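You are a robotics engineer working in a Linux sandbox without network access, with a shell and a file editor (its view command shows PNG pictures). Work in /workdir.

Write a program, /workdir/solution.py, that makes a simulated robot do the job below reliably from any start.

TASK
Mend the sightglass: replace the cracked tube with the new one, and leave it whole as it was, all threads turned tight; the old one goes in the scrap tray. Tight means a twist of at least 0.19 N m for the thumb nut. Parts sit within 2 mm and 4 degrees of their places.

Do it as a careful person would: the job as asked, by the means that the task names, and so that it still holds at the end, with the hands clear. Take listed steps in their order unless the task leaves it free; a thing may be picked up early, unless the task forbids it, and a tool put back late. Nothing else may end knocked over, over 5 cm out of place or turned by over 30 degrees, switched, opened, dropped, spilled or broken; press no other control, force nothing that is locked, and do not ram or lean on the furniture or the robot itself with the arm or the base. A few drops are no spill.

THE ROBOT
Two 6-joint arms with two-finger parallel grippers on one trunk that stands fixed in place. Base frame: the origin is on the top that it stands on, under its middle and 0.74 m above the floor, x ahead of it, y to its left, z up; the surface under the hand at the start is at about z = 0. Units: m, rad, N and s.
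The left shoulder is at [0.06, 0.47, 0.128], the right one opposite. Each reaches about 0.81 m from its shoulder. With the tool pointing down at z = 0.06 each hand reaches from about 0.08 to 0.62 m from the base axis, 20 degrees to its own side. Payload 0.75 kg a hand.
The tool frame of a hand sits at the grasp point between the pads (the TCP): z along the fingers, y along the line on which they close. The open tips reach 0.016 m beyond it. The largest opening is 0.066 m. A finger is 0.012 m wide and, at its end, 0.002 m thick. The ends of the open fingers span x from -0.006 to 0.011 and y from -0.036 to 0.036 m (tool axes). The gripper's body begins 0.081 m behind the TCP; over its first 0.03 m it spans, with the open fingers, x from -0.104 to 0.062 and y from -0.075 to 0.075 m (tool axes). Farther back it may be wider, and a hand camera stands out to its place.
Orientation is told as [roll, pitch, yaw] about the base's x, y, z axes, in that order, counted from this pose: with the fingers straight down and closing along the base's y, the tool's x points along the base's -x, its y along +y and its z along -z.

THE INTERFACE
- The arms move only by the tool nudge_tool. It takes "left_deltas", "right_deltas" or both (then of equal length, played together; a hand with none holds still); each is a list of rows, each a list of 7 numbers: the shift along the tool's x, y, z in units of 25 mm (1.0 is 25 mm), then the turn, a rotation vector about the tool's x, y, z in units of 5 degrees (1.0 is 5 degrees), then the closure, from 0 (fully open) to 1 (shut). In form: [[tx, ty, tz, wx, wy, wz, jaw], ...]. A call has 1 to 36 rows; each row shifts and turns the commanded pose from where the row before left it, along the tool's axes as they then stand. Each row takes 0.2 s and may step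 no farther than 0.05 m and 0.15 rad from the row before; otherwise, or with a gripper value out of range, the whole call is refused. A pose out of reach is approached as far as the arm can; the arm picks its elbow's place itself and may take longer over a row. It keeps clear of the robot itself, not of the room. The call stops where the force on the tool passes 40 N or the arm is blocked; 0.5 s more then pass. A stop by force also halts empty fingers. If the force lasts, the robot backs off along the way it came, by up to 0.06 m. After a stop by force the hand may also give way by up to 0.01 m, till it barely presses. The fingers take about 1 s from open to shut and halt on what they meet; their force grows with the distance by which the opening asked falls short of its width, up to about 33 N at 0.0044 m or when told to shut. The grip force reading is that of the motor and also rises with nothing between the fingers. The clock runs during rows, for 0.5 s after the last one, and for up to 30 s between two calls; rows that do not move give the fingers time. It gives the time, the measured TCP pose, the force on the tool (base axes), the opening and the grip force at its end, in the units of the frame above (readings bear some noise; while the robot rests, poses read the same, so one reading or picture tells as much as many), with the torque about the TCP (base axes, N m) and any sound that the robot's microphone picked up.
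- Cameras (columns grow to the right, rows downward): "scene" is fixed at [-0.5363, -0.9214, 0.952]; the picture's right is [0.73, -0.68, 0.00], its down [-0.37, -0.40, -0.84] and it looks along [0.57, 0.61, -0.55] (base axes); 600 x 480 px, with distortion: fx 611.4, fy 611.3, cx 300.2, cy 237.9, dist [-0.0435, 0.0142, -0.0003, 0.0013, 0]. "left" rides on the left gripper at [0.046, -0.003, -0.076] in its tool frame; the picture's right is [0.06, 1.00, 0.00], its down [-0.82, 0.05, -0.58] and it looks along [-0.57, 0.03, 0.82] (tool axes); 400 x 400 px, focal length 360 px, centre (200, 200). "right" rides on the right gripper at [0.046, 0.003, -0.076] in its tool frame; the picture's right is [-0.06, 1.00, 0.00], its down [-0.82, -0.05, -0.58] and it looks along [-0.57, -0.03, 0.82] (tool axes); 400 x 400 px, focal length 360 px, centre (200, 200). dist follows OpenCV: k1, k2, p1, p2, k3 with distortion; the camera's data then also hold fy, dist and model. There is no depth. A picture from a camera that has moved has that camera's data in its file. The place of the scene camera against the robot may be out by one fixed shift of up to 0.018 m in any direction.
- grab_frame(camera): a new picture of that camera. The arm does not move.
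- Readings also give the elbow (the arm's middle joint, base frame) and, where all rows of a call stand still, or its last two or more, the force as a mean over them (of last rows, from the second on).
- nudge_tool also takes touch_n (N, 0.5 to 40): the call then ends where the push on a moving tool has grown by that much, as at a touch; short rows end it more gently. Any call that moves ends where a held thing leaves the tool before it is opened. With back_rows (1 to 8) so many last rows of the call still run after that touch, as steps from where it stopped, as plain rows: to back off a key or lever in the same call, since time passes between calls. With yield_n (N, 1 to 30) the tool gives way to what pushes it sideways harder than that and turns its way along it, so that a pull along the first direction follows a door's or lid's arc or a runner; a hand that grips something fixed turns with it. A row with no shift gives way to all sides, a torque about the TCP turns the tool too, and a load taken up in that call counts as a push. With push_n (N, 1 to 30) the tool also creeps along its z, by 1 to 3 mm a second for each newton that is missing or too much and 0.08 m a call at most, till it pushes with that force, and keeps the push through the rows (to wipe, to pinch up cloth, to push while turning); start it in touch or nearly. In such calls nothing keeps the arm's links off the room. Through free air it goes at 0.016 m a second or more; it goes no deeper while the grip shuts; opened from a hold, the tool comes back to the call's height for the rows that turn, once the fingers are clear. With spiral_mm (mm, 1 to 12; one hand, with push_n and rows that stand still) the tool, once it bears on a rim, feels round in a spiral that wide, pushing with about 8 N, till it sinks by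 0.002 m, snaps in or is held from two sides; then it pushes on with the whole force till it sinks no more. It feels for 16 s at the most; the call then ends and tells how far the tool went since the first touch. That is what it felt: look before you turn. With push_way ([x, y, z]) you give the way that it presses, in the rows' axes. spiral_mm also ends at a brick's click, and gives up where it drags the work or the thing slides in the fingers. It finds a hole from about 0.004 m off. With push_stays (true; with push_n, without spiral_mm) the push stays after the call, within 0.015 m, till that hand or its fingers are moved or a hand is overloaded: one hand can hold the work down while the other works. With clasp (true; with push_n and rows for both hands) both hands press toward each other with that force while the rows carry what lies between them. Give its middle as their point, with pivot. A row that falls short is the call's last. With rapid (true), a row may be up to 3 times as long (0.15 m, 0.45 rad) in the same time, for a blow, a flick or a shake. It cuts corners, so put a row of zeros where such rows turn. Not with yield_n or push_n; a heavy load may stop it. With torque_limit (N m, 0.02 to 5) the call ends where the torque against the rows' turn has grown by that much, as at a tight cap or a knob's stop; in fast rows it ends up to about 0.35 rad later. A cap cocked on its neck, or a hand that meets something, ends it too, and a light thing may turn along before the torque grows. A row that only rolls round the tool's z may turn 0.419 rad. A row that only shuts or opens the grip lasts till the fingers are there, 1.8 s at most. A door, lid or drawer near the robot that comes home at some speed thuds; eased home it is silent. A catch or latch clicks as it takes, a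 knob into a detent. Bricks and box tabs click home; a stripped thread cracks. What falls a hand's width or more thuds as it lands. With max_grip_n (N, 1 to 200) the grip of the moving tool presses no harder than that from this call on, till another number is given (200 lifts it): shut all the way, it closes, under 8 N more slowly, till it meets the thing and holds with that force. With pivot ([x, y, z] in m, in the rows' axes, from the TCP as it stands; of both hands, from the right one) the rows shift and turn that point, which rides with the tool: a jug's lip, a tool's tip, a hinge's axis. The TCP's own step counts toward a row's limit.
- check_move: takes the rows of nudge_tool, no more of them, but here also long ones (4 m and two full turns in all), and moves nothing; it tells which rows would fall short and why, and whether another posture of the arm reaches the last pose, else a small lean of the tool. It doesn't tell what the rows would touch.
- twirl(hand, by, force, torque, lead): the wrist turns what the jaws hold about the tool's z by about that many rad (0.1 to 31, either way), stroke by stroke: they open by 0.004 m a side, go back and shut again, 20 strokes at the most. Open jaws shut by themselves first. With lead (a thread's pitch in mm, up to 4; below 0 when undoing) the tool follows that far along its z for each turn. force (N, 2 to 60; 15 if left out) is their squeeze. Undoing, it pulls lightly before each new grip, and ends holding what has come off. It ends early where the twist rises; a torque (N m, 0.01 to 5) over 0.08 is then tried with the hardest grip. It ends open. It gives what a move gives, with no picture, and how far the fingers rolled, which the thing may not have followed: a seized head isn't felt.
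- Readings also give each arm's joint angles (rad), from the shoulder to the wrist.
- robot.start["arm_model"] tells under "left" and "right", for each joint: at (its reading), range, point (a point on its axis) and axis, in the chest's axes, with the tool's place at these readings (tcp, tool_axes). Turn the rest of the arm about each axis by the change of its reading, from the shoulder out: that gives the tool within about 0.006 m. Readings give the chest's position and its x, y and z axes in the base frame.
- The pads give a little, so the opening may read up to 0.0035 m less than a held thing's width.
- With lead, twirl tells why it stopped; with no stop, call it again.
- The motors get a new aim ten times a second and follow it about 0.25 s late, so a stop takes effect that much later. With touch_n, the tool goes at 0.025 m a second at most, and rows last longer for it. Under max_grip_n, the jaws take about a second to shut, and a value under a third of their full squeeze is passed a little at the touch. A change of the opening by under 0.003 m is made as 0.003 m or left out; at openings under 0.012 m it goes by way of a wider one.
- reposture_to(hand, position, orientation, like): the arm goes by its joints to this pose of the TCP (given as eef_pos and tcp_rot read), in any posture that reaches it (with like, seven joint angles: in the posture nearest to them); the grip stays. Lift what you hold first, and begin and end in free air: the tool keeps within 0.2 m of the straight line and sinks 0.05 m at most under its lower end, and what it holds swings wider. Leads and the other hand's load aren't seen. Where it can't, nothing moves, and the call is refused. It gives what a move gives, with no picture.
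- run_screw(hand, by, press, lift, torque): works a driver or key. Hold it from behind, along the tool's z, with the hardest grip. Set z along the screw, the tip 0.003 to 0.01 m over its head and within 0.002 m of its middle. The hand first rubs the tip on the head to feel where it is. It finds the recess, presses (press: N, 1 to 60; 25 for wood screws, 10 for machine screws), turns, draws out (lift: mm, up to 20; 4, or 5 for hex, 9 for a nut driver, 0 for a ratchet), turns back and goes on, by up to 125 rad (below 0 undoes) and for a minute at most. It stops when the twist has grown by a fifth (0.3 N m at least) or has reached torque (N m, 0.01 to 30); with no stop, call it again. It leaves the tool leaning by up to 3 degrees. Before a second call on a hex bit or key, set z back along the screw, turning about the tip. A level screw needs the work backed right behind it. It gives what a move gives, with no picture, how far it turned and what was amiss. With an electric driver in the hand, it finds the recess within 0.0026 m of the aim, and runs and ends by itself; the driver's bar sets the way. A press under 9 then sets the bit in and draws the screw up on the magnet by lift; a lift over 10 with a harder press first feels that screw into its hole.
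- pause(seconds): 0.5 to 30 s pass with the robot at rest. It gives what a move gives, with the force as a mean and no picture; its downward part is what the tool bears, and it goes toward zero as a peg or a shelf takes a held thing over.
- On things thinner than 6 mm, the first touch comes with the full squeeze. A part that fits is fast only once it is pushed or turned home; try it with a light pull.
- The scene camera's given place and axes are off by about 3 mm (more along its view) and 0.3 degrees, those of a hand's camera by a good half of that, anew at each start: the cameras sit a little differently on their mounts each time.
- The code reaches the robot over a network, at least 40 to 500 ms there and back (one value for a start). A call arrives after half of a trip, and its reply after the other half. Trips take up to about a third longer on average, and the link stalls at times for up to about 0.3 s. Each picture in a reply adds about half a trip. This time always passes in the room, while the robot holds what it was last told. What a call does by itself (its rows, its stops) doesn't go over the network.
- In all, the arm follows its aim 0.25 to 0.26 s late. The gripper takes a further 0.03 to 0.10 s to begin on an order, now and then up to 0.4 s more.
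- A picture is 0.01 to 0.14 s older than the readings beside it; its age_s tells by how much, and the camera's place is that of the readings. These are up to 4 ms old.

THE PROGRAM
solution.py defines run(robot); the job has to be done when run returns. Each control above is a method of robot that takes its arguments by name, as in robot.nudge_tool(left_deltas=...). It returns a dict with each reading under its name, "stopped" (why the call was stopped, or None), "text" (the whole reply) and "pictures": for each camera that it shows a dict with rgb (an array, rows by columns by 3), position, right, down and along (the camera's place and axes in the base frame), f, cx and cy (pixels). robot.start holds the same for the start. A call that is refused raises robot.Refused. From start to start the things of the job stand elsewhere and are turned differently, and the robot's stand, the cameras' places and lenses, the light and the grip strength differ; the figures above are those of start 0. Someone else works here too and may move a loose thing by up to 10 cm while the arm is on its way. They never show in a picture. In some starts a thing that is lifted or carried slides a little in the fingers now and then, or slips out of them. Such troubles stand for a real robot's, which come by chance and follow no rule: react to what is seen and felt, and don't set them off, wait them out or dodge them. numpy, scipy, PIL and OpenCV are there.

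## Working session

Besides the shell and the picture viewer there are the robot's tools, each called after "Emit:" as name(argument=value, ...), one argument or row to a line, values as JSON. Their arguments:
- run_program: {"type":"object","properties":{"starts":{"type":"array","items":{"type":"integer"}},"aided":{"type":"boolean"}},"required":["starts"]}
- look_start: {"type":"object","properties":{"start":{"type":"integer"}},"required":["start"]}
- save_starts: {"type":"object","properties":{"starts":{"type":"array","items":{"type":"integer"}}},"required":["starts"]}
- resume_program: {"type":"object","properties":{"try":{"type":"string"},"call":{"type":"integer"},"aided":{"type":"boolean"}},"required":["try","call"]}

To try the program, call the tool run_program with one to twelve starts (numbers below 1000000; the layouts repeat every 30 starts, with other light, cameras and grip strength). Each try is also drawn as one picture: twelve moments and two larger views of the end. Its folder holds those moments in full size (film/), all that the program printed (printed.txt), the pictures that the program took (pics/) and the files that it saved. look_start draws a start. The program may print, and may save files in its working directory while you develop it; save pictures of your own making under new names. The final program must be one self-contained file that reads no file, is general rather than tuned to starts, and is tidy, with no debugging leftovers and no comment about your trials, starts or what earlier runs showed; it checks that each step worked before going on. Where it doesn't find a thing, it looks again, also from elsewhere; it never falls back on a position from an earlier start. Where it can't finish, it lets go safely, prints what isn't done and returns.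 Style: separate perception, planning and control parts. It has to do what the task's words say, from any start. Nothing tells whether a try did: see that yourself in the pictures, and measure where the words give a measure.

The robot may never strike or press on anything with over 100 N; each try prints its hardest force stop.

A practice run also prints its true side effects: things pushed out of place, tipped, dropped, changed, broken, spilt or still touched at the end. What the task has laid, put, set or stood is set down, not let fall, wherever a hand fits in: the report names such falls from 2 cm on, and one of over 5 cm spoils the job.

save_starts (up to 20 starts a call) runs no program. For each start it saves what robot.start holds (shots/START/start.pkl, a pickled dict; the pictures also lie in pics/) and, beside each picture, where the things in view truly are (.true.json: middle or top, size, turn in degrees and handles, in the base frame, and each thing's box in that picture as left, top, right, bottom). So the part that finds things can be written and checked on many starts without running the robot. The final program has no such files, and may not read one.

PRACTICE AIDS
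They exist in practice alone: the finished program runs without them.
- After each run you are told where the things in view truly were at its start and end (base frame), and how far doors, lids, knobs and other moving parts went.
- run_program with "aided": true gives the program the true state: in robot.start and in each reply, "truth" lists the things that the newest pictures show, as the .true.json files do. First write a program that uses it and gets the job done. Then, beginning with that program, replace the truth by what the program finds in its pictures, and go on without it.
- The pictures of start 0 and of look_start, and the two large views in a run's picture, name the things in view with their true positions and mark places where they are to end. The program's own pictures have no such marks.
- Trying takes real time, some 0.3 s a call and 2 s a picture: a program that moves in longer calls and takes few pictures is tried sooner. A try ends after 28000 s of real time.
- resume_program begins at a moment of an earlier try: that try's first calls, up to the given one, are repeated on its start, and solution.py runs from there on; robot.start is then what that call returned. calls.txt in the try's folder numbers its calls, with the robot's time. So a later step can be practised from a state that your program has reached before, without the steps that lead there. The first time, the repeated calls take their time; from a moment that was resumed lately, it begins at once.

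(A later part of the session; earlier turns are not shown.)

```bash
cd /workdir && cat src/60_skills.py
```

```text
# --------------------------------------------------------------------------------------
# Control: what a hand can do with the parts
# --------------------------------------------------------------------------------------

class Worker:
    """A hand at the bench."""

    STROKE = 2.85
    NUT_GRIP = 0.043
    TIGHT = 0.36
    NUDGES = np.array([(0, 0), (0, 0), (1, 0), (-1, 0), (0, 1), (0, -1),
                       (1, 1), (-1, -1), (1, -1), (-1, 1)])

    # How deep a part sinks into its seat, how far above that the hand stops to look,
    # the force that presses the part home, and how near home it then has to be.
    SEATINGS = {OLD_TUBE: (0.012, 0.030, 10, 0.0025), NEW_TUBE: (0.008, 0.040, 10, 0.0025),
                UPPER_SEAL: (0.008, 0.025, 5, 0.0055), FLANGE: (0.019, 0.012, 5, 0.0025),
                NUT: (0.008, 0.012, 9, 0.004)}

    def __init__(self, hand, bench):
        self.hand, self.bench = hand, bench

    # ---- getting about

    def travel(self, goal):
        """Take the hand to goal; if it meets something on the way, try once more, higher up."""
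        hand, stops = self.hand, 0
        for _ in range(3):
            paths = (hand.path(way) for way in routes(self.bench, hand, goal, stops * 0.035))
            path = next((path for path in paths if path and not hand.objections(path)), None)
            if path is None:
                break
            if hand.follow(path, rest=2):
                return
            stops += bool(hand.reply["stopped"])
            if stops > 1:
                break
        raise Unreachable(f"the {hand.side} hand finds no way")

    def withdraw(self):
        self.travel(pointing_down(self.hand.chain.points[0] * (1, 1, 0) + (0.17, 0, 0.33), 0))

    def best_of(self, part, poses, ignored=(), rise=CARRYING_HEIGHT, T=None):
        """The best of these poses for a hand round a part; the flange keeps its heading."""
        T = part.T if T is None else T
        liked = part.same_turn(T) if part.shape is FLANGE and part.hold is not None else None
        return best_pose(self.bench, self.hand, poses, swept_hull(part.opening), [part, *ignored],
                         rise, liked, T)

    def grip_at_seat(self, glass, part, yaws, seat):
        poses = [part.grip_pose(yaw, seat) for yaw in yaws]
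        return self.best_of(part, poses, [glass.tube, glass.upper_seal, glass.flange], 0.06, seat)

    # ---- looking

    def calibrate(self, stand, tube, looks, enough):
        """Look at the glass from several sides, to learn where the hand truly is."""
        hand = self.hand
        calibration = hand.calibration
        calibration.restart(stand)
        for turn, z, back in looks:
            stand, first = calibration.stand(), not calibration.sightings
            yaw = hand.bearing(stand) + turn
            look = pointing_down(stand[:3, 3] + (0, 0, z) - back * direction(yaw), yaw)
            if self.bench.clearance(apply(look, hand.hull())) < 0.016:
                continue
            try:
                self.travel(look)
            except Unreachable:
                continue
            view = hand.view(spread=spread(0.015, 4 * DEG) if first else spread(0.004, 1.5 * DEG))
            bodies, expected = Glass(stand, tube).bodies(), view.T
            if first:
                scales, rolls = np.linspace(0.88, 1.12, 7), np.linspace(-0.12, 0.12, 7)
                align_roughly(view, bodies, view, 90, scales, rolls)
            else:
                align_roughly(view, bodies, view, 20)
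            fit([view], bodies, 5.0, {view: expected})
            if support(bodies) > SURE:
                calibration.add(hand.q, view)
            if len(calibration.sightings) == enough:
                break
        return len(calibration.sightings) > enough / 2

    def sight(self, glass, loose=(), picture=None):
        """Fit the glass to a picture; gives the shift from the bench's frame to the hand's.

        The parts named as loose may sit a little off their seats, and are moved to fit.
        """
        view = self.hand.view(picture, spread(0.7 * MM, 0.15 * DEG))
        expected, bodies = view.T, list(dict.fromkeys([*glass.bodies(), *loose]))
        for part in loose:
            part.spread = spread((1.5 * MM, 1.5 * MM, 1.0 * MM), (0.5 * DEG, 0.5 * DEG, 0))
        fit([view], bodies, 5.0, screens=[self.hand.load] if self.hand.load else [])
        for part in loose:
            part.spread = None
        return expected @ inverse(view.T)

    def sees_seated(self, glass, part):
        """Whether a picture shows the part where it belongs."""
        part.T = home = glass.home(part)
        self.sight(glass, [part])
        miss, part.T = gap(home, part.T), home
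        return part.support > 0.4 and np.hypot(*miss[:2]) < 1.8 * MM and abs(miss[2]) < 3 * MM

    def see_hold(self):
        """Find how the load sits in the fingers; gives the picture."""
        hand, part = self.hand, self.hand.load
        picture = hand.picture()
        view = View(picture, hand.calibration.mount)
        view.mask_fingers(np.eye(4), hand.opening)
        part.hold = find_hold(view, part)
        return picture

    def locate(self, part, view, centre, reach):
        """Look in a view for a part that is on the table within reach of centre."""
        places = self.bench.free_places(part, centre, reach, 2 * MM)
        others = self.bench.without(part)
        found = find_on_table([view], part.shape, places, others)
        if part.shape is UPPER_SEAL:
            found += find_on_table([view], UPTURNED_SEAL, places, others)
        if part.shape in ON_ITS_SIDE and not surest(found, 0.6):
            found += find_on_table([view], part.shape, places, others, toppled=True)
        unmoved = [body for body in found if np.linalg.norm(gap(part.T, body.T)[:3]) < 6 * MM]
        best = surest(found) or surest(unmoved, 0.4)
        if best:
            part.settle_at(best.T)
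            part.upturned = best.shape is UPTURNED_SEAL
        return bool(best)

    def look_at(self, place, height):
        """A view of a place on the table, or None if the hand cannot get one."""
        self.hand.jaw = 0.0
        try:
            self.travel(vantage(self.bench, self.hand, place, height))
        except Unreachable:
            return None
        return self.hand.view()

    def roam(self, centre, height=0.22, step=0.12):
        """Views of the table with the places that they show, ever farther from centre."""
        places = grid(centre * (1, 1, 0), 4 * step, step)
        for place in sorted(places, key=lambda place: np.linalg.norm(place - centre)):
            if 0.1 < self.hand.radius(pose(place)) < 0.6 and abs(place[0] - 0.12) < 0.32:
                view = self.look_at(place, height)
                if view:
                    yield view, place

    def seek(self, part):
        for view, place in self.roam(part.T[:3, 3]):
            if self.locate(part, view, place, 0.14):
                return
        raise Unfinished(f"the {part.name} is not to be found")

    def back_off(self, part):
        """Open and lift the hand that has lost a part, which has then fallen from about there."""
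        hand = self.hand
        lost = hand.T @ part.hold
        part.T, part.upturned = upright(*lost[:2, 3], 0, heading(lost)), False
        hand.grip(part.opening)
        with suppress(Unreachable):
            hand.move(raised(hand.T, 0.02), step=0.007)

    def sees_on_glass(self, glass, part):
        """Whether a lost part has fallen onto the glass."""
        hand, stand, lost, views = self.hand, glass.stand.T, part.T, []
        part.T, hand.jaw = raised(glass.seat(part), 0.02), 0.0
        for yaw in hand.bearing(stand) + np.array([-0.5, 0.7]):
            self.travel(pointing_down(stand[:3, 3] + (0, 0, 0.25) - 0.045 * direction(yaw), yaw))
            views.append(hand.view())
        rise = glass.seat(part)[2, 3] + self.SEATINGS[part.shape][0] - glass.home(part)[2, 3]
        found = find_on_glass(views, part, glass, rise)
        part.T = found.T if found else lost
        if found:
            glass.add(part)
        return bool(found)

    # ---- taking and putting

    def grasp(self, part, grip):
        """Come down on a part and shut the jaws; False if they do not hold it."""
        hand = self.hand
        hand.grip(part.opening)
        arrived = hand.descend(grip)
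        if not arrived:
            self.bench.snags.append(grip)
        if not (arrived and part.fills(hand.grip(0))):
            hand.grip(part.opening)
            hand.move(raised(hand.T, 0.05), step=0.01)
            return False
        part.hold = inverse(hand.T) @ part.T
        part.hold[1, 3] -= apply(part.hold, (0, 0, part.height - FINGER_TIP))[1] + part.offset[1]
        hand.load = part
        return True

    def take_from_table(self, part):
        hand = self.hand
        for _ in range(8):
            grip = self.best_of(part, table_grips(part))
            above = grip @ pose((0, 0, -max(0.07, CARRYING_HEIGHT + FINGER_TIP - grip[2, 3])))
            hand.jaw, before = 0.0, part.T
            self.travel(above)
            seen = self.locate(part, hand.view(), before[:3, 3], 0.11)
            if not seen:
                self.seek(part)
            step = gap(before, part.T) * (1, 1, 1, 1, 1, part.shape is FLANGE or part.toppled)
            if np.linalg.norm(step[:3]) > 0.01 or np.linalg.norm(step[3:]) > 20 * DEG:
                continue
            if not seen:
                self.travel(above)
            shift = displaced(before, step * (1, 1, 1, 0, 0, 1)) @ inverse(before)
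            if self.grasp(part, shift @ grip):
                hand.move(raised(hand.T, 0.015), step=0.005)
                return
        raise Unfinished(f"the {part.name} could not be taken")

    def draw_out(self, height):
        """Lift the load straight up, as long as it comes easily."""
        hand, start = self.hand, self.hand.T
        for z in np.arange(3, height / MM + 3, 3.5) * MM:
            hand.move(raised(start, z), rest=2)
            if hand.push() < -20:
                hand.pressing = True
                hand.relax()
                return False
        return True

    def grip_in_glass(self, glass, part, yaws):
        hand = self.hand
        for _ in range(3):
            grip = self.grip_at_seat(glass, part, yaws, part.T)
            hand.jaw = 0.0
            self.travel(raised(grip, 0.06))
            shift = self.sight(glass, [part])
            part.T = shift @ part.T
            if self.grasp(part, part.grip_pose(heading(grip))):
                glass.remove(part)
                return
        raise Unfinished(f"the {part.name} could not be gripped")

    def take_from_glass(self, glass, part, yaws, depth):
        """Lift a part off the glass, where it is held by depth of overlap."""
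        for _ in range(3):
            self.grip_in_glass(glass, part, yaws)
            if self.draw_out(depth):
                return
            self.hand.press(raised(self.hand.T, -depth), 5)
            self.release()
            glass.add(part)
        raise Unfinished(f"the {part.name} does not come off")

    def rock_out(self):
        """Tip the held tube over the edge of its foot, so that its seal lets go, and lift it."""
        hand = self.hand
        hand.press(raised(hand.T, -6 * MM), 7)
        start, edge = hand.T, pose((-0.022, 0, hand.load.height))
        for angle in (3, 6, 9):
            tipped = start @ edge @ pose(axes=rot((0, angle * DEG, 0))) @ inverse(edge)
            hand.move(raised(tipped, -2 * MM), rest=2)
            hand.pressing = True
            hand.press(raised(tipped, -6 * MM), 10)
        hand.relax()
        self.draw_out(0.014)
        hand.through([raised(start, 0.026), raised(start, 0.045)], step=0.005, rest=2)

    def take_tube_out(self, glass, tube):
        """Lift a tube out of the glass and leave the lower seal behind."""
        yaws = glass.rod_yaws[:1]
        for _ in range(8):
            self.grip_in_glass(glass, tube, yaws)
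            self.rock_out()
            view = self.hand.view(self.see_hold())
            if not (seal_clings(view, tube) or seat_is_empty(view, glass.lower_seal, tube)):
                return
            self.insert(glass, yaws)
            self.release()
            tube.T = glass.seat(tube)
            glass.add(tube)
        raise Unfinished("the lower seal does not stay in its seat")

    def release(self):
        hand, part = self.hand, self.hand.load
        hand.relax()
        part.T, hand.load = hand.T @ part.hold, None
        hand.grip(part.opening)
        hand.move(raised(hand.T, 0.035), step=0.007)

    def hover(self, spot, ignored=()):
        """Bring the load over a spot; gives the tool's pose for standing it there, and a view."""
        part = self.hand.load
        goal = self.best_of(part, placings(self.bench, self.hand, spot), ignored, T=spot)
        rest = goal @ part.hold
        self.travel(raised(goal, 0.055))
        view = self.hand.view(self.see_hold())
        return rest @ inverse(part.hold), view

    def set_down(self, goal):
        """Lower the load till it stands, and let go; False if it does not come to stand at goal."""
        hand, part = self.hand, self.hand.load
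        for height in (0.032, 0.005):
            rests = not hand.descend(raised(goal, height), 2 * MM)
            if rests:
                break
        if not (rests or hand.press(raised(goal, -0.022), 4)) or hand.T[2, 3] > goal[2, 3] + 0.016:
            hand.move(raised(goal, 0.055), step=0.007)
            return False
        self.release()
        rest = goal @ part.hold
        part.T = displaced(rest, gap(rest, part.T) * (1, 1, 0, 0, 0, 1))
        return True

    def turn_over(self, seal):
        """Stand an upturned seal on its edge, and push it on over with the fingertips."""
        hand, yaw = self.hand, turning_yaw(self.bench, self.hand, seal, seal.T, 0.0)
        if yaw is None:
            return
        hand.jaw = 0.0
        self.travel(quarter_turn(at_height(seal.T, 0.06), yaw)[-1])
        if not self.locate(seal, hand.view(), seal.T[:3, 3], 0.012):
            return
        flat, on_edge, aloft = (quarter_turn(at_height(seal.T, z), yaw)
                                for z in (0.005, 0.024, 0.045))
        hand.through(aloft[::-1], step=0.008)
        if hand.descend(flat[0], within=MM) and hand.grip(0) > 0.01:
            hand.through(aloft, step=0.008)
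            if hand.descend(raised(on_edge[-1], 8 * MM), within=MM):
                hand.press(on_edge[-1], 4)
            hand.relax()
            hand.grip(JAW_TRAVEL)
            behind, beyond = (pointing_down(seal.T[:3, 3] + way * direction(yaw), yaw)
                              for way in (-0.027, 0.015))
            hand.through([aloft[-1], at_height(behind, 0.065), at_height(behind, 0.05)], step=0.006)
            hand.grip(0.024)
            hand.move(at_height(beyond, 0.05), step=0.003, rest=2)
            seal.T = pose(0.025 * direction(yaw)) @ seal.T
        hand.grip(JAW_TRAVEL)
        hand.move(raised(hand.T, 0.04), step=0.007)

    def insert(self, glass, yaws):
        """Put the load into its seat in the glass; gives the tool's pose for that."""
        hand, part = self.hand, self.hand.load
        depth, above, force, within = self.SEATINGS[part.shape]
        loose = [glass.tube] if part.shape is UPPER_SEAL else []
        grip = self.grip_at_seat(glass, part, yaws, glass.seat(part))
        self.travel(raised(grip, depth + above))
        is_tube = part.shape in (OLD_TUBE, NEW_TUBE)
        for count, nudge in enumerate(np.tile(self.NUDGES, (4 if is_tube else 1, 1)), 1):
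            seat = self.sight(glass, loose, self.see_hold()) @ glass.seat(part)
            yaw = heading(grip)
            if part.shape is FLANGE:
                yaw += wrapped(part.same_turn(seat) - yaw, THIRDS[1])
            goal = part.held_pose(yaw, pose((*nudge * 1.3 * MM, 0)) @ seat)
            if hand.descend(raised(goal, depth + 3 * MM)):
                hand.press(raised(goal, -3 * MM), force)
            if hand.T[2, 3] < goal[2, 3] + within:
                return goal
            hand.move(raised(goal, depth + 0.012), step=0.004, rest=2)
            if is_tube and count % len(self.NUDGES) == 0:
                self.rub_seal_in(part.held_pose(yaw, seat))
        raise Unfinished(f"the {part.name} does not go into its seat")

    def rub_seal_in(self, goal):
        """Rub the held tube round on a lower seal that lies askew, till that drops into place."""
        hand = self.hand
        hand.descend(raised(goal, 0.018))
        hand.press(goal, 4)
        first = hand.T[2, 3]
        for angle in np.arange(0, 3 * TURN, 60 * DEG):
            aim = pose(5 * MM * direction(angle)) @ goal
            hand.move(at_height(aim, hand.T[2, 3] - MM * (hand.push() < 5)), rest=2)
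            hand.pressing = True
            if hand.T[2, 3] < first - 1.8 * MM:
                break
        hand.move(raised(goal, 0.024), step=0.004, rest=2)

    def centre_tube(self, glass):
        """Lift the seated tube a little and lower it again, till it is on the axis of the glass."""
        hand, tube = self.hand, self.hand.load
        hand.relax()
        height = hand.T[2, 3] + 1.5 * MM
        for _ in range(8):
            self.sight(glass, [tube])
            miss = gap(tube.T, glass.stand.T)[:3] * (1, 1, 0)
            if np.linalg.norm(miss) < 0.7 * MM:
                return
            goal = tube.held_pose(heading(hand.T), pose(miss) @ hand.T @ tube.hold)
            hand.move(at_height(goal, height + 2.5 * MM), rest=2)
            hand.descend(at_height(goal, height), within=0.4 * MM)

    def press_seal_home(self, glass):
        """Push the upper seal down on the tube with both fingertips."""
        hand, seal = self.hand, glass.upper_seal
        yaw = heading(self.grip_at_seat(glass, glass.tube, glass.rod_yaws, glass.tube.T))
        goal = pointing_down(apply(glass.home(seal), (0, 0, 0.011 + FINGER_TIP)), yaw)
        hand.grip(0.04)
        self.travel(raised(goal, 0.025))
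        goal = self.sight(glass, [seal]) @ goal
        if hand.descend(raised(goal, 0.008), within=MM):
            hand.press(raised(goal, -2 * MM), 6)
        hand.move(raised(goal, 0.03), step=0.007)

    # ---- threads

    def centre_on(self, nut):
        """Bring the tool over a nut; never too low, where the fingers would meet the flange."""
        hand = self.hand
        for _ in range(4):
            goal = pointing_down(nut.T[:3, 3] + (0, 0, self.NUT_GRIP), heading(hand.T))
            miss = gap(goal, hand.T)[:3] / MM
            if np.hypot(*miss[:2]) < 1.3 and -1.3 < miss[2] < 2.2 and tilt(hand.T) < DEG:
                return
            hand.move(goal, rest=2)
            hand.relax()
        if hand.T[2, 3] < goal[2, 3] - 1.3 * MM:
            hand.move(raised(goal, 3 * MM), rest=2)
            hand.relax()

    def stroke(self, nut, start, by, **options):
        """Let go of a nut, roll back to start, grip it and turn it; gives the turns made."""
        hand = self.hand
        hand.jaw = 1 - nut.opening / JAW_TRAVEL
        if hand.T[2, 3] < nut.T[2, 3] + self.NUT_GRIP - 1.3 * MM:
            self.centre_on(nut)
        hand.roll(start)
        self.centre_on(nut)
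        hand.jaw, before = 1.0, hand.q[5]
        hand.roll(np.clip(before + by, -self.STROKE, self.STROKE), **options)
        turns = (hand.q[5] - before) / TURN if nut.fills(hand.opening) else 0.0
        nut.T = at_height(nut.T, min(nut.T[2, 3] + turns * PITCH, THREAD_START))
        return turns

    def reach_nut(self, glass, nut, roll):
        """Bring the open fingers round a nut on its rod."""
        hand = self.hand
        nut.T, yaw = glass.home(nut), hand.bearing(nut.T) + roll
        hand.jaw = 1 - nut.opening / JAW_TRAVEL
        self.travel(pointing_down(nut.T[:3, 3] + (0, 0, self.NUT_GRIP + 0.03), yaw))
        nut.T = upright(*apply(self.sight(glass), nut.T[:3, 3]))
        hand.descend(pointing_down(nut.T[:3, 3] + (0, 0, self.NUT_GRIP), yaw), within=MM)
        hand.relax()

    def unscrew(self, glass, nut):
        hand, turns = self.hand, 0.0
        self.reach_nut(glass, nut, 0.0)
        for _ in range(12):
            turns += self.stroke(nut, -self.STROKE, TURN)
            if turns > 6.2:
                nut.hold = inverse(hand.T) @ nut.T
                if self.draw_out(ROD_TOP - THREAD_START + 3 * MM):
                    hand.load = nut
                    glass.remove(nut)
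                    return
        raise Unfinished("a thumb nut does not come off")

    def screw_on(self, glass):
        """Set the held nut on its rod and spin it down to just above the flange."""
        hand, nut, turns = self.hand, self.hand.load, 5.6
        nut.T = self.insert(glass, ANY_YAW) @ nut.hold
        hand.load = None
        hand.relax()
        while turns > 0.03:
            turns += self.stroke(nut, self.STROKE, -turns * TURN, torque_limit=0.25)
            if hand.reply["stopped"] or not nut.fills(hand.opening):
                break
        self.leave_nut(nut)

    def feels_tight(self):
        """Turn a gripped nut on in small steps, as long as it resists; True once it is tight."""
        hand, felt = self.hand, []
        for _ in range(14):
            hand.send([[0, 0, 0, 0, 0, 0.025 / (5 * DEG), 1.0]] + hand.still(1))
            felt.append(hand.reading("ft_torque")[2])
            if len(felt) > 2 and not 0.13 < np.mean(felt[-2:]) < self.TIGHT:
                break
        return np.mean(felt[-2:]) >= self.TIGHT

    def tighten(self, glass, nut, angle):
        """Give a nut at most this much more of a turn; True if it was tight already."""
        hand = self.hand
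        self.reach_nut(glass, nut, angle / 2)
        hand.grip(0)
        start = hand.q[5]
        tight = self.feels_tight()
        if not tight and not hand.roll(start - angle, 0.1, torque_limit=0.2):
            tight = self.feels_tight()
        turned = start - hand.q[5]
        self.leave_nut(nut)
        return tight and turned < 15 * DEG

    def leave_nut(self, nut):
        hand = self.hand
        hand.send([[0, 0, 0, 0, 0, -0.03 / (5 * DEG), 1.0]])
        hand.grip(nut.opening)
        hand.move(raised(hand.T, 0.03), step=0.007)
```

```bash
cd /workdir && cat src/50_arm.py
```

```text
# --------------------------------------------------------------------------------------
# Control: the arm's kinematics, its calibration and friction-aware motion
# --------------------------------------------------------------------------------------

class Dropped(Exception):
    """The hand has lost what it held."""


class Chain:
    """Nominal kinematics of one arm, from the robot's own description."""

    def __init__(self, model, chest):
        self.used = [k for k, axis in enumerate(model["axis"]) if np.linalg.norm(axis) > 0.5]
        axes = np.array(model["axis"])[self.used]
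        self.axes = axes / np.linalg.norm(axes, axis=1)[:, None]
        self.points = np.array(model["point"])[self.used] + chest
        self.home = np.array(model["at"])[self.used]
        self.low, self.high = np.array(model["range"])[self.used].T
        self.tool = pose(np.add(model["tcp"], chest), orthonormal(model["tool_axes"]).T)
        self.swing_sense, self.roll_sense = np.sign(self.axes[[0, 5], 2])

    def frames(self, q):
        T, axes, points = np.eye(4), [], []
        for axis, point, angle in zip(self.axes, self.points, q - self.home):
            axes.append(T[:3, :3] @ axis)
            points.append(apply(T, point))
            R = rot(axis * angle)
            T = T @ pose(point - R @ point, R)
        return T @ self.tool, np.array(axes), np.array(points)

    def forward(self, q):
        return self.frames(q)[0]

    def solve(self, goal, q, forward=None):
        """Joint angles near q that put the tool at goal, or None."""
        for _ in range(40):
            T, axes, points = self.frames(q)
            miss = gap(forward(q) if forward else T, goal)
            if np.abs(miss).max() < 1e-5:
                return q if np.all((q > self.low) & (q < self.high)) else None
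            J = np.c_[np.cross(axes, T[:3, 3] - points), axes].T
            step = J.T @ np.linalg.solve(J @ J.T + 1e-6 * np.eye(6), miss)
            q = q + step * min(1.0, 0.4 / np.abs(step).max())
        return None


class Calibration:
    """Where the camera truly is at given joint readings, learnt from views of the stand.

    The unknowns are an offset for each joint, the sag of shoulder and elbow under their
    load, the camera's seat on the hand, and the place of the stand.
    """

    PRIOR = np.r_[np.array([1.2, 0.8, 0.8, 2.5, 2.5, 3.5]) * DEG, 0.02, 0.02,
                  [1.0 * MM] * 3, [0.2 * DEG] * 3, 0.012, 0.012, 1.5 * DEG]
    SCATTER = spread(0.35 * MM, 0.1 * DEG)

    def __init__(self, chain, mount):
        self.chain, self.mount = chain, mount
        self.restart(np.eye(4))

    def restart(self, stand):
        self.stand_guess = np.r_[stand[:2, 3], heading(stand)]
        self.anchor = None
        self.x = np.zeros(len(self.PRIOR))
        self.sightings = []

    def own_camera(self, q, x):
        v = x * self.PRIOR
        points = self.chain.frames(q)[2]
        levers = np.linalg.norm(points[4, :2] - points[1:3, :2], axis=1) - (0.37, 0.3)
        offsets = v[:6] + np.r_[0, v[6:8] * levers, 0, 0, 0]
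        return self.chain.forward(q + offsets) @ displaced(self.mount, v[8:14])

    def camera(self, q):
        """The camera's pose; with an anchor, in the frame in which the stand is there."""
        T = self.own_camera(q, self.x)
        return T if self.anchor is None else self.anchor @ inverse(self.own_stand(self.x)) @ T

    def roll_offset(self):
        return self.x[5] * self.PRIOR[5]

    def tool(self, q):
        return self.camera(q) @ inverse(self.mount)

    def own_stand(self, x):
        place = self.stand_guess + (x * self.PRIOR)[14:]
        return upright(place[0], place[1], 0, place[2])

    def stand(self):
        return self.own_stand(self.x) if self.anchor is None else self.anchor

    def add(self, q, view):
        """Take in a view whose pose was fitted to the stand."""
        stand = self.stand()
        turn = np.kron(np.eye(2), stand[:3, :3])
        covariance = np.linalg.inv(turn.T @ view.information @ turn + np.eye(6))
        weight = np.linalg.inv(np.linalg.cholesky(covariance + np.diag(self.SCATTER ** 2)))
        self.sightings.append((q, inverse(stand) @ view.T, weight))
        trust = np.ones(len(self.sightings))
        for _ in range(3):
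            self.x = least_squares(lambda x: np.r_[x, (self.misses(x) * trust[:, None]).ravel()],
                                   self.x, rounds=1)[0]
            trust = (1 + (self.misses(self.x) ** 2).sum(1) / 20) ** -0.5

    def misses(self, x):
        back = inverse(self.own_stand(x))
        return np.array([weight @ gap(seen, back @ self.own_camera(q, x))
                         for q, seen, weight in self.sightings])


class Hand:
    """One arm with its gripper and camera, commanded in true poses.

    A joint stands still until its aim leads it by the width of its friction band, so the
    aims that are sent lead each joint by that much in the way that it has to go.
    """

    BAND = np.array([2.5, 17.0, 6.5, 2.5, 4.5, 4.0]) * MM
    SLACK = np.array([0.6, 1.5, 1.0, 2.0, 2.0, 3.0]) * MM
    SAG = np.array([0.0, 8.0, 0.0, 0.0, 0.0, 0.0]) * MM
    STIFFNESS = np.array([80.0, 85.0, 130.0, 15.0, 35.0, 10.0])
    DRAG = 4.0
    TORQUE_BIAS = np.array([0.0, 0.4, 0.15, 0.0, 0.0, 0.0])

    def __init__(self, robot, side):
        self.robot, self.side = robot, side
        start = robot.start
        self.chain = Chain(start["arm_model"][side], np.array(start["chest position"]))
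        self.jaw = 0.0
        self.note(start)
        self.lead = np.zeros(6)
        self.pressing = False
        self.load = None
        picture = start["pictures"][side]
        self.given_mount = inverse(self.read_pose()) @ camera_pose(picture)
        self.calibration = Calibration(self.chain, self.given_mount)

    # ---- readings

    def note(self, reply):
        self.reply = reply
        q = np.array(self.reading("joint angles"))[self.chain.used]
        finer = self.chain.solve(self.read_pose(), q)
        self.q = finer if finer is not None and np.abs(finer - q).max() < 0.02 else q
        return reply

    def reading(self, name):
        return self.reply[f"{self.side}_{name}"]

    def read_pose(self):
        R = Rotation.from_euler("xyz", self.reading("tcp_rot")).as_matrix()
        return pose(self.reading("eef_pos"), R @ FINGERS_DOWN)

    @property
    def T(self):
        return self.calibration.tool(self.q)

    @property
    def opening(self):
        return self.reading("width")

    @property
    def force(self):
        return self.reply.get(f"{self.side}_mean force", self.reading("contact_force"))

    def hull(self):
        """Points on the hand, and on its load or where its fingers are bound for, in tool axes."""
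        if self.load:
            return np.r_[hand_hull(self.opening), apply(self.load.hold, self.load.shape.hull())]
        return np.r_[hand_hull(self.opening), hand_hull((1 - self.jaw) * JAW_TRAVEL)]

    def felt_lead(self):
        """How far each joint's aim leads it, judged by the motors' torque."""
        _, axes, points = self.chain.frames(self.q)
        torque = np.r_[np.cross(axes[:3], points[4] - points[:3]) @ self.force,
                       axes[3:] @ self.reading("ft_torque")]
        return (self.TORQUE_BIAS - torque) / self.STIFFNESS

    # ---- pictures

    def picture(self):
        return self.robot.grab_frame(camera=self.side)["pictures"][self.side]

    def view(self, picture=None, spread=None):
        view = View(picture or self.picture(), self.calibration.camera(self.q), spread)
        view.mask_fingers(self.T, self.opening)
        if self.load:
            self.load.T = self.T @ self.load.hold
        return view

    def find_mount(self, picture):
        """Learn the camera's seat on the hand from the fingers in a picture."""
        view = View(picture, self.given_mount, spread(1.6 * MM, 0.17 * DEG))
        fingers = [Body(fingers_shape(self.opening), np.eye(4))]
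        align_roughly(view, fingers, view, 30, scales=(0.94, 0.97, 1.0, 1.03, 1.06))
        fit([view], fingers, anchors={view: self.given_mount})
        self.calibration.mount = view.T
        return fingers[0].support

    # ---- motion

    def joints_for(self, goal, q=None):
        return self.chain.solve(goal, self.q if q is None else q, self.calibration.tool)

    def aim(self, q, lead):
        return self.chain.forward(q + lead - self.SAG)

    def rows(self, aims):
        rows = []
        for a, b in zip(aims, aims[1:]):
            step = inverse(a) @ b
            rows.append([*(step[:3, 3] / 0.025).tolist(),
                         *(rotvec(step[:3, :3]) / (5 * DEG)).tolist(), float(self.jaw)])
        return rows

    def send(self, rows, **options):
        """Play rows; False if they were stopped or fell short."""
        reply = self.note(self.robot.nudge_tool(**{f"{self.side}_deltas": rows}, **options))
        done = not reply["stopped"] and "out of reach" not in reply["text"]
        if not done:
            self.lead, self.pressing = self.felt_lead(), False
        load = self.load
        if load and (self.opening < load.widths[0] / 3 or "left the tool" in reply["text"]):
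            self.load = None
            raise Dropped
        return done

    def still(self, count):
        return [[0, 0, 0, 0, 0, 0, self.jaw]] * count

    def follow(self, path, rest=0, **options):
        """Go through joint positions, one for each row; False if the move was stopped."""
        q, lead = self.q, self.lead if self.pressing else np.clip(self.lead, -self.BAND, self.BAND)
        self.pressing = False
        needed = np.abs(np.array(path) - q).max(0) > self.SLACK
        aims = [self.aim(q, lead)]
        for target in path:
            lead = np.where(needed, np.sign(target - q) * self.BAND, lead - (target - q))
            q = target
            last, step = aims[-1], gap(aims[-1], self.aim(q, lead))
            n = int(max(np.linalg.norm(step[:3]) / 0.049, np.linalg.norm(step[3:]) / 0.149)) + 1
            aims += [displaced(last, step * (k + 1) / n) for k in range(n)]
        rows = self.rows(aims) + self.still(rest)
        for k in range(0, len(rows), 36):
            if not self.send(rows[k:k + 36], **options):
                return False
        self.lead = lead + q - self.q
        return True

    def bearing(self, T):
        return np.arctan2(*(T[:2, 3] - self.chain.points[0, :2])[::-1])

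    def radius(self, T):
        return np.linalg.norm(T[:2, 3] - self.chain.points[0, :2])

    def roll_at(self, T):
        """How far the last joint has turned the hand at T, about the vertical."""
        offset = self.chain.roll_sense * self.calibration.roll_offset()
        return wrapped(heading(T) - self.bearing(T) - offset)

    def stations(self, start, goal, step, turn):
        """Poses from start to goal, round the arm's base and the way that the wrist can turn."""
        base = self.chain.points[0] * (1, 1, 0)
        swing = wrapped(self.bearing(goal) - self.bearing(start))
        spin = self.roll_at(goal) - self.roll_at(start)
        swung = pose(base, rot((0, 0, -swing))) @ pose(-base) @ goal
        way = gap(start, displaced(swung, np.r_[0, 0, 0, 0, 0, -spin]))
        length = np.hypot(np.linalg.norm(way[:3]), swing * self.radius(start))
        angle = np.hypot(spin + swing, np.linalg.norm(way[3:]))
        n = int(np.ceil(max(length / step, angle / turn, 1)))
        return [pose(base, rot((0, 0, swing * f))) @ pose(-base)
                @ displaced(displaced(start, way * f), np.r_[0, 0, 0, 0, 0, spin * f])
                for f in np.arange(1, n + 1) / n]

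    def drawn_in(self, T, radius):
        """T, brought toward the arm's base till it is no farther out than radius."""
        return pose(min(0, radius - self.radius(T)) * direction(self.bearing(T))) @ T

    def path(self, goals, step=0.025):
        """Joint positions, one for each row, that lead through the goals; None if out of reach."""
        start, q, path = self.T, self.q, []
        for goal in goals:
            for T in self.stations(start, goal, step, 0.131):
                q = self.joints_for(T, q)
                if q is None:
                    return None
                path.append(q)
            start = goal
        return path

    def through(self, goals, step=0.025, **options):
        path = self.path(goals, step)
        if path is None:
            raise Unreachable(f"the {self.side} hand cannot reach that far")
        return self.follow(path, **options)

    def move(self, goal, step=0.025, **options):
        return self.through([goal], step, **options)

    def reaches(self, T, spare):
        """Whether the tool can stand at T with that angle to spare in every joint."""
        chain = self.chain
        q = self.joints_for(T, np.r_[chain.swing_sense * self.bearing(T), 0.0, 1.5, 0.0, 1.64,
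                                     chain.roll_sense * self.roll_at(T)])
        return q is not None and np.all(np.minimum(q - chain.low, chain.high - q) > spare)

    def objections(self, path):
        """What the robot has against a path: it will not let the arm meet the robot itself."""
        path = path[::-len(path) // 35][::-1]
        aims = [self.aim(self.q, self.lead)] + [self.aim(q, 0) for q in path]
        try:
            text = self.robot.check_move(**{f"{self.side}_deltas": self.rows(aims)})["text"]
        except self.robot.Refused:
            return True
        return "short" in text

    def keeps_clear(self, T, margin):
        """Whether the tool can go down to T, and by margin beyond, without meeting the robot."""
        above = [self.drawn_in(at_height(end, max(0.2, T[2, 3])), 0.28) for end in (self.T, T)]
        beyond = raised(self.drawn_in(T, self.radius(T) - margin / 2), -margin)
        path = self.path([*above, at_height(T, above[1][2, 3]), T, beyond], 0.05)
        return path is not None and not self.objections(path)

    def relax(self):
        """Take the aim back to where the arm is, so that it presses on nothing."""
        lead = self.lead if self.pressing else np.clip(self.lead, -self.BAND, self.BAND)
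        self.lead, self.pressing = np.zeros(6), False
        self.send(self.rows([self.aim(self.q, lead), self.aim(self.q, self.lead)]))

    def roll(self, angle, step=0.415, rest=0, **options):
        """Turn the last joint to angle; False if the turn was stopped."""
        by = angle - self.q[5]
        n = int(np.ceil(abs(by) / step))
        rows = [[0, 0, 0, 0, 0, float(-by / n / (5 * DEG)), self.jaw]] * n
        return self.send(self.still(1) + rows + self.still(rest), **options)

    def descend(self, goal, within=0.6 * MM):
        """Come down on goal in stages, so that the joints keep their way while they correct.

        False if something is in the way.
        """
        stages = [raised(goal, height * MM) for height in (14, 7, 3)]
        for stage in [T for T in stages if T[2, 3] < self.T[2, 3] - MM] + [goal]:
            if not self.move(stage, step=0.008, rest=3) or self.push() > 12:
                return False
        for _ in range(5):
            miss = gap(self.T, goal)
            level = abs(miss[2]) < 1.2 * MM
            if level and np.linalg.norm(miss[:2]) < within:
                break
            aim = at_height(goal, self.T[2, 3]) if level else goal
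            if not self.move(aim, rest=3) or self.push() > 12:
                return False
        return True

    def push(self):
        """The force with which the hand bears down, once it has been moving down."""
        return self.force[2] - self.DRAG

    def press(self, goal, force, step=1.5 * MM):
        """Go down in short steps till the hand bears force (True) or is at goal (False)."""
        z = self.T[2, 3]
        while self.T[2, 3] > goal[2, 3] and z > goal[2, 3] - 8 * MM:
            z -= step
            self.move(at_height(goal, z), rest=2)
            self.pressing = True
            if self.push() > force:
                return True
        return False

    def grip(self, opening, **options):
        self.jaw = float(np.clip(1 - opening / JAW_TRAVEL, 0, 1))
        self.send([[0, 0, 0, 0, 0, 0, self.jaw]] * 2, **options)
        return self.opening
```

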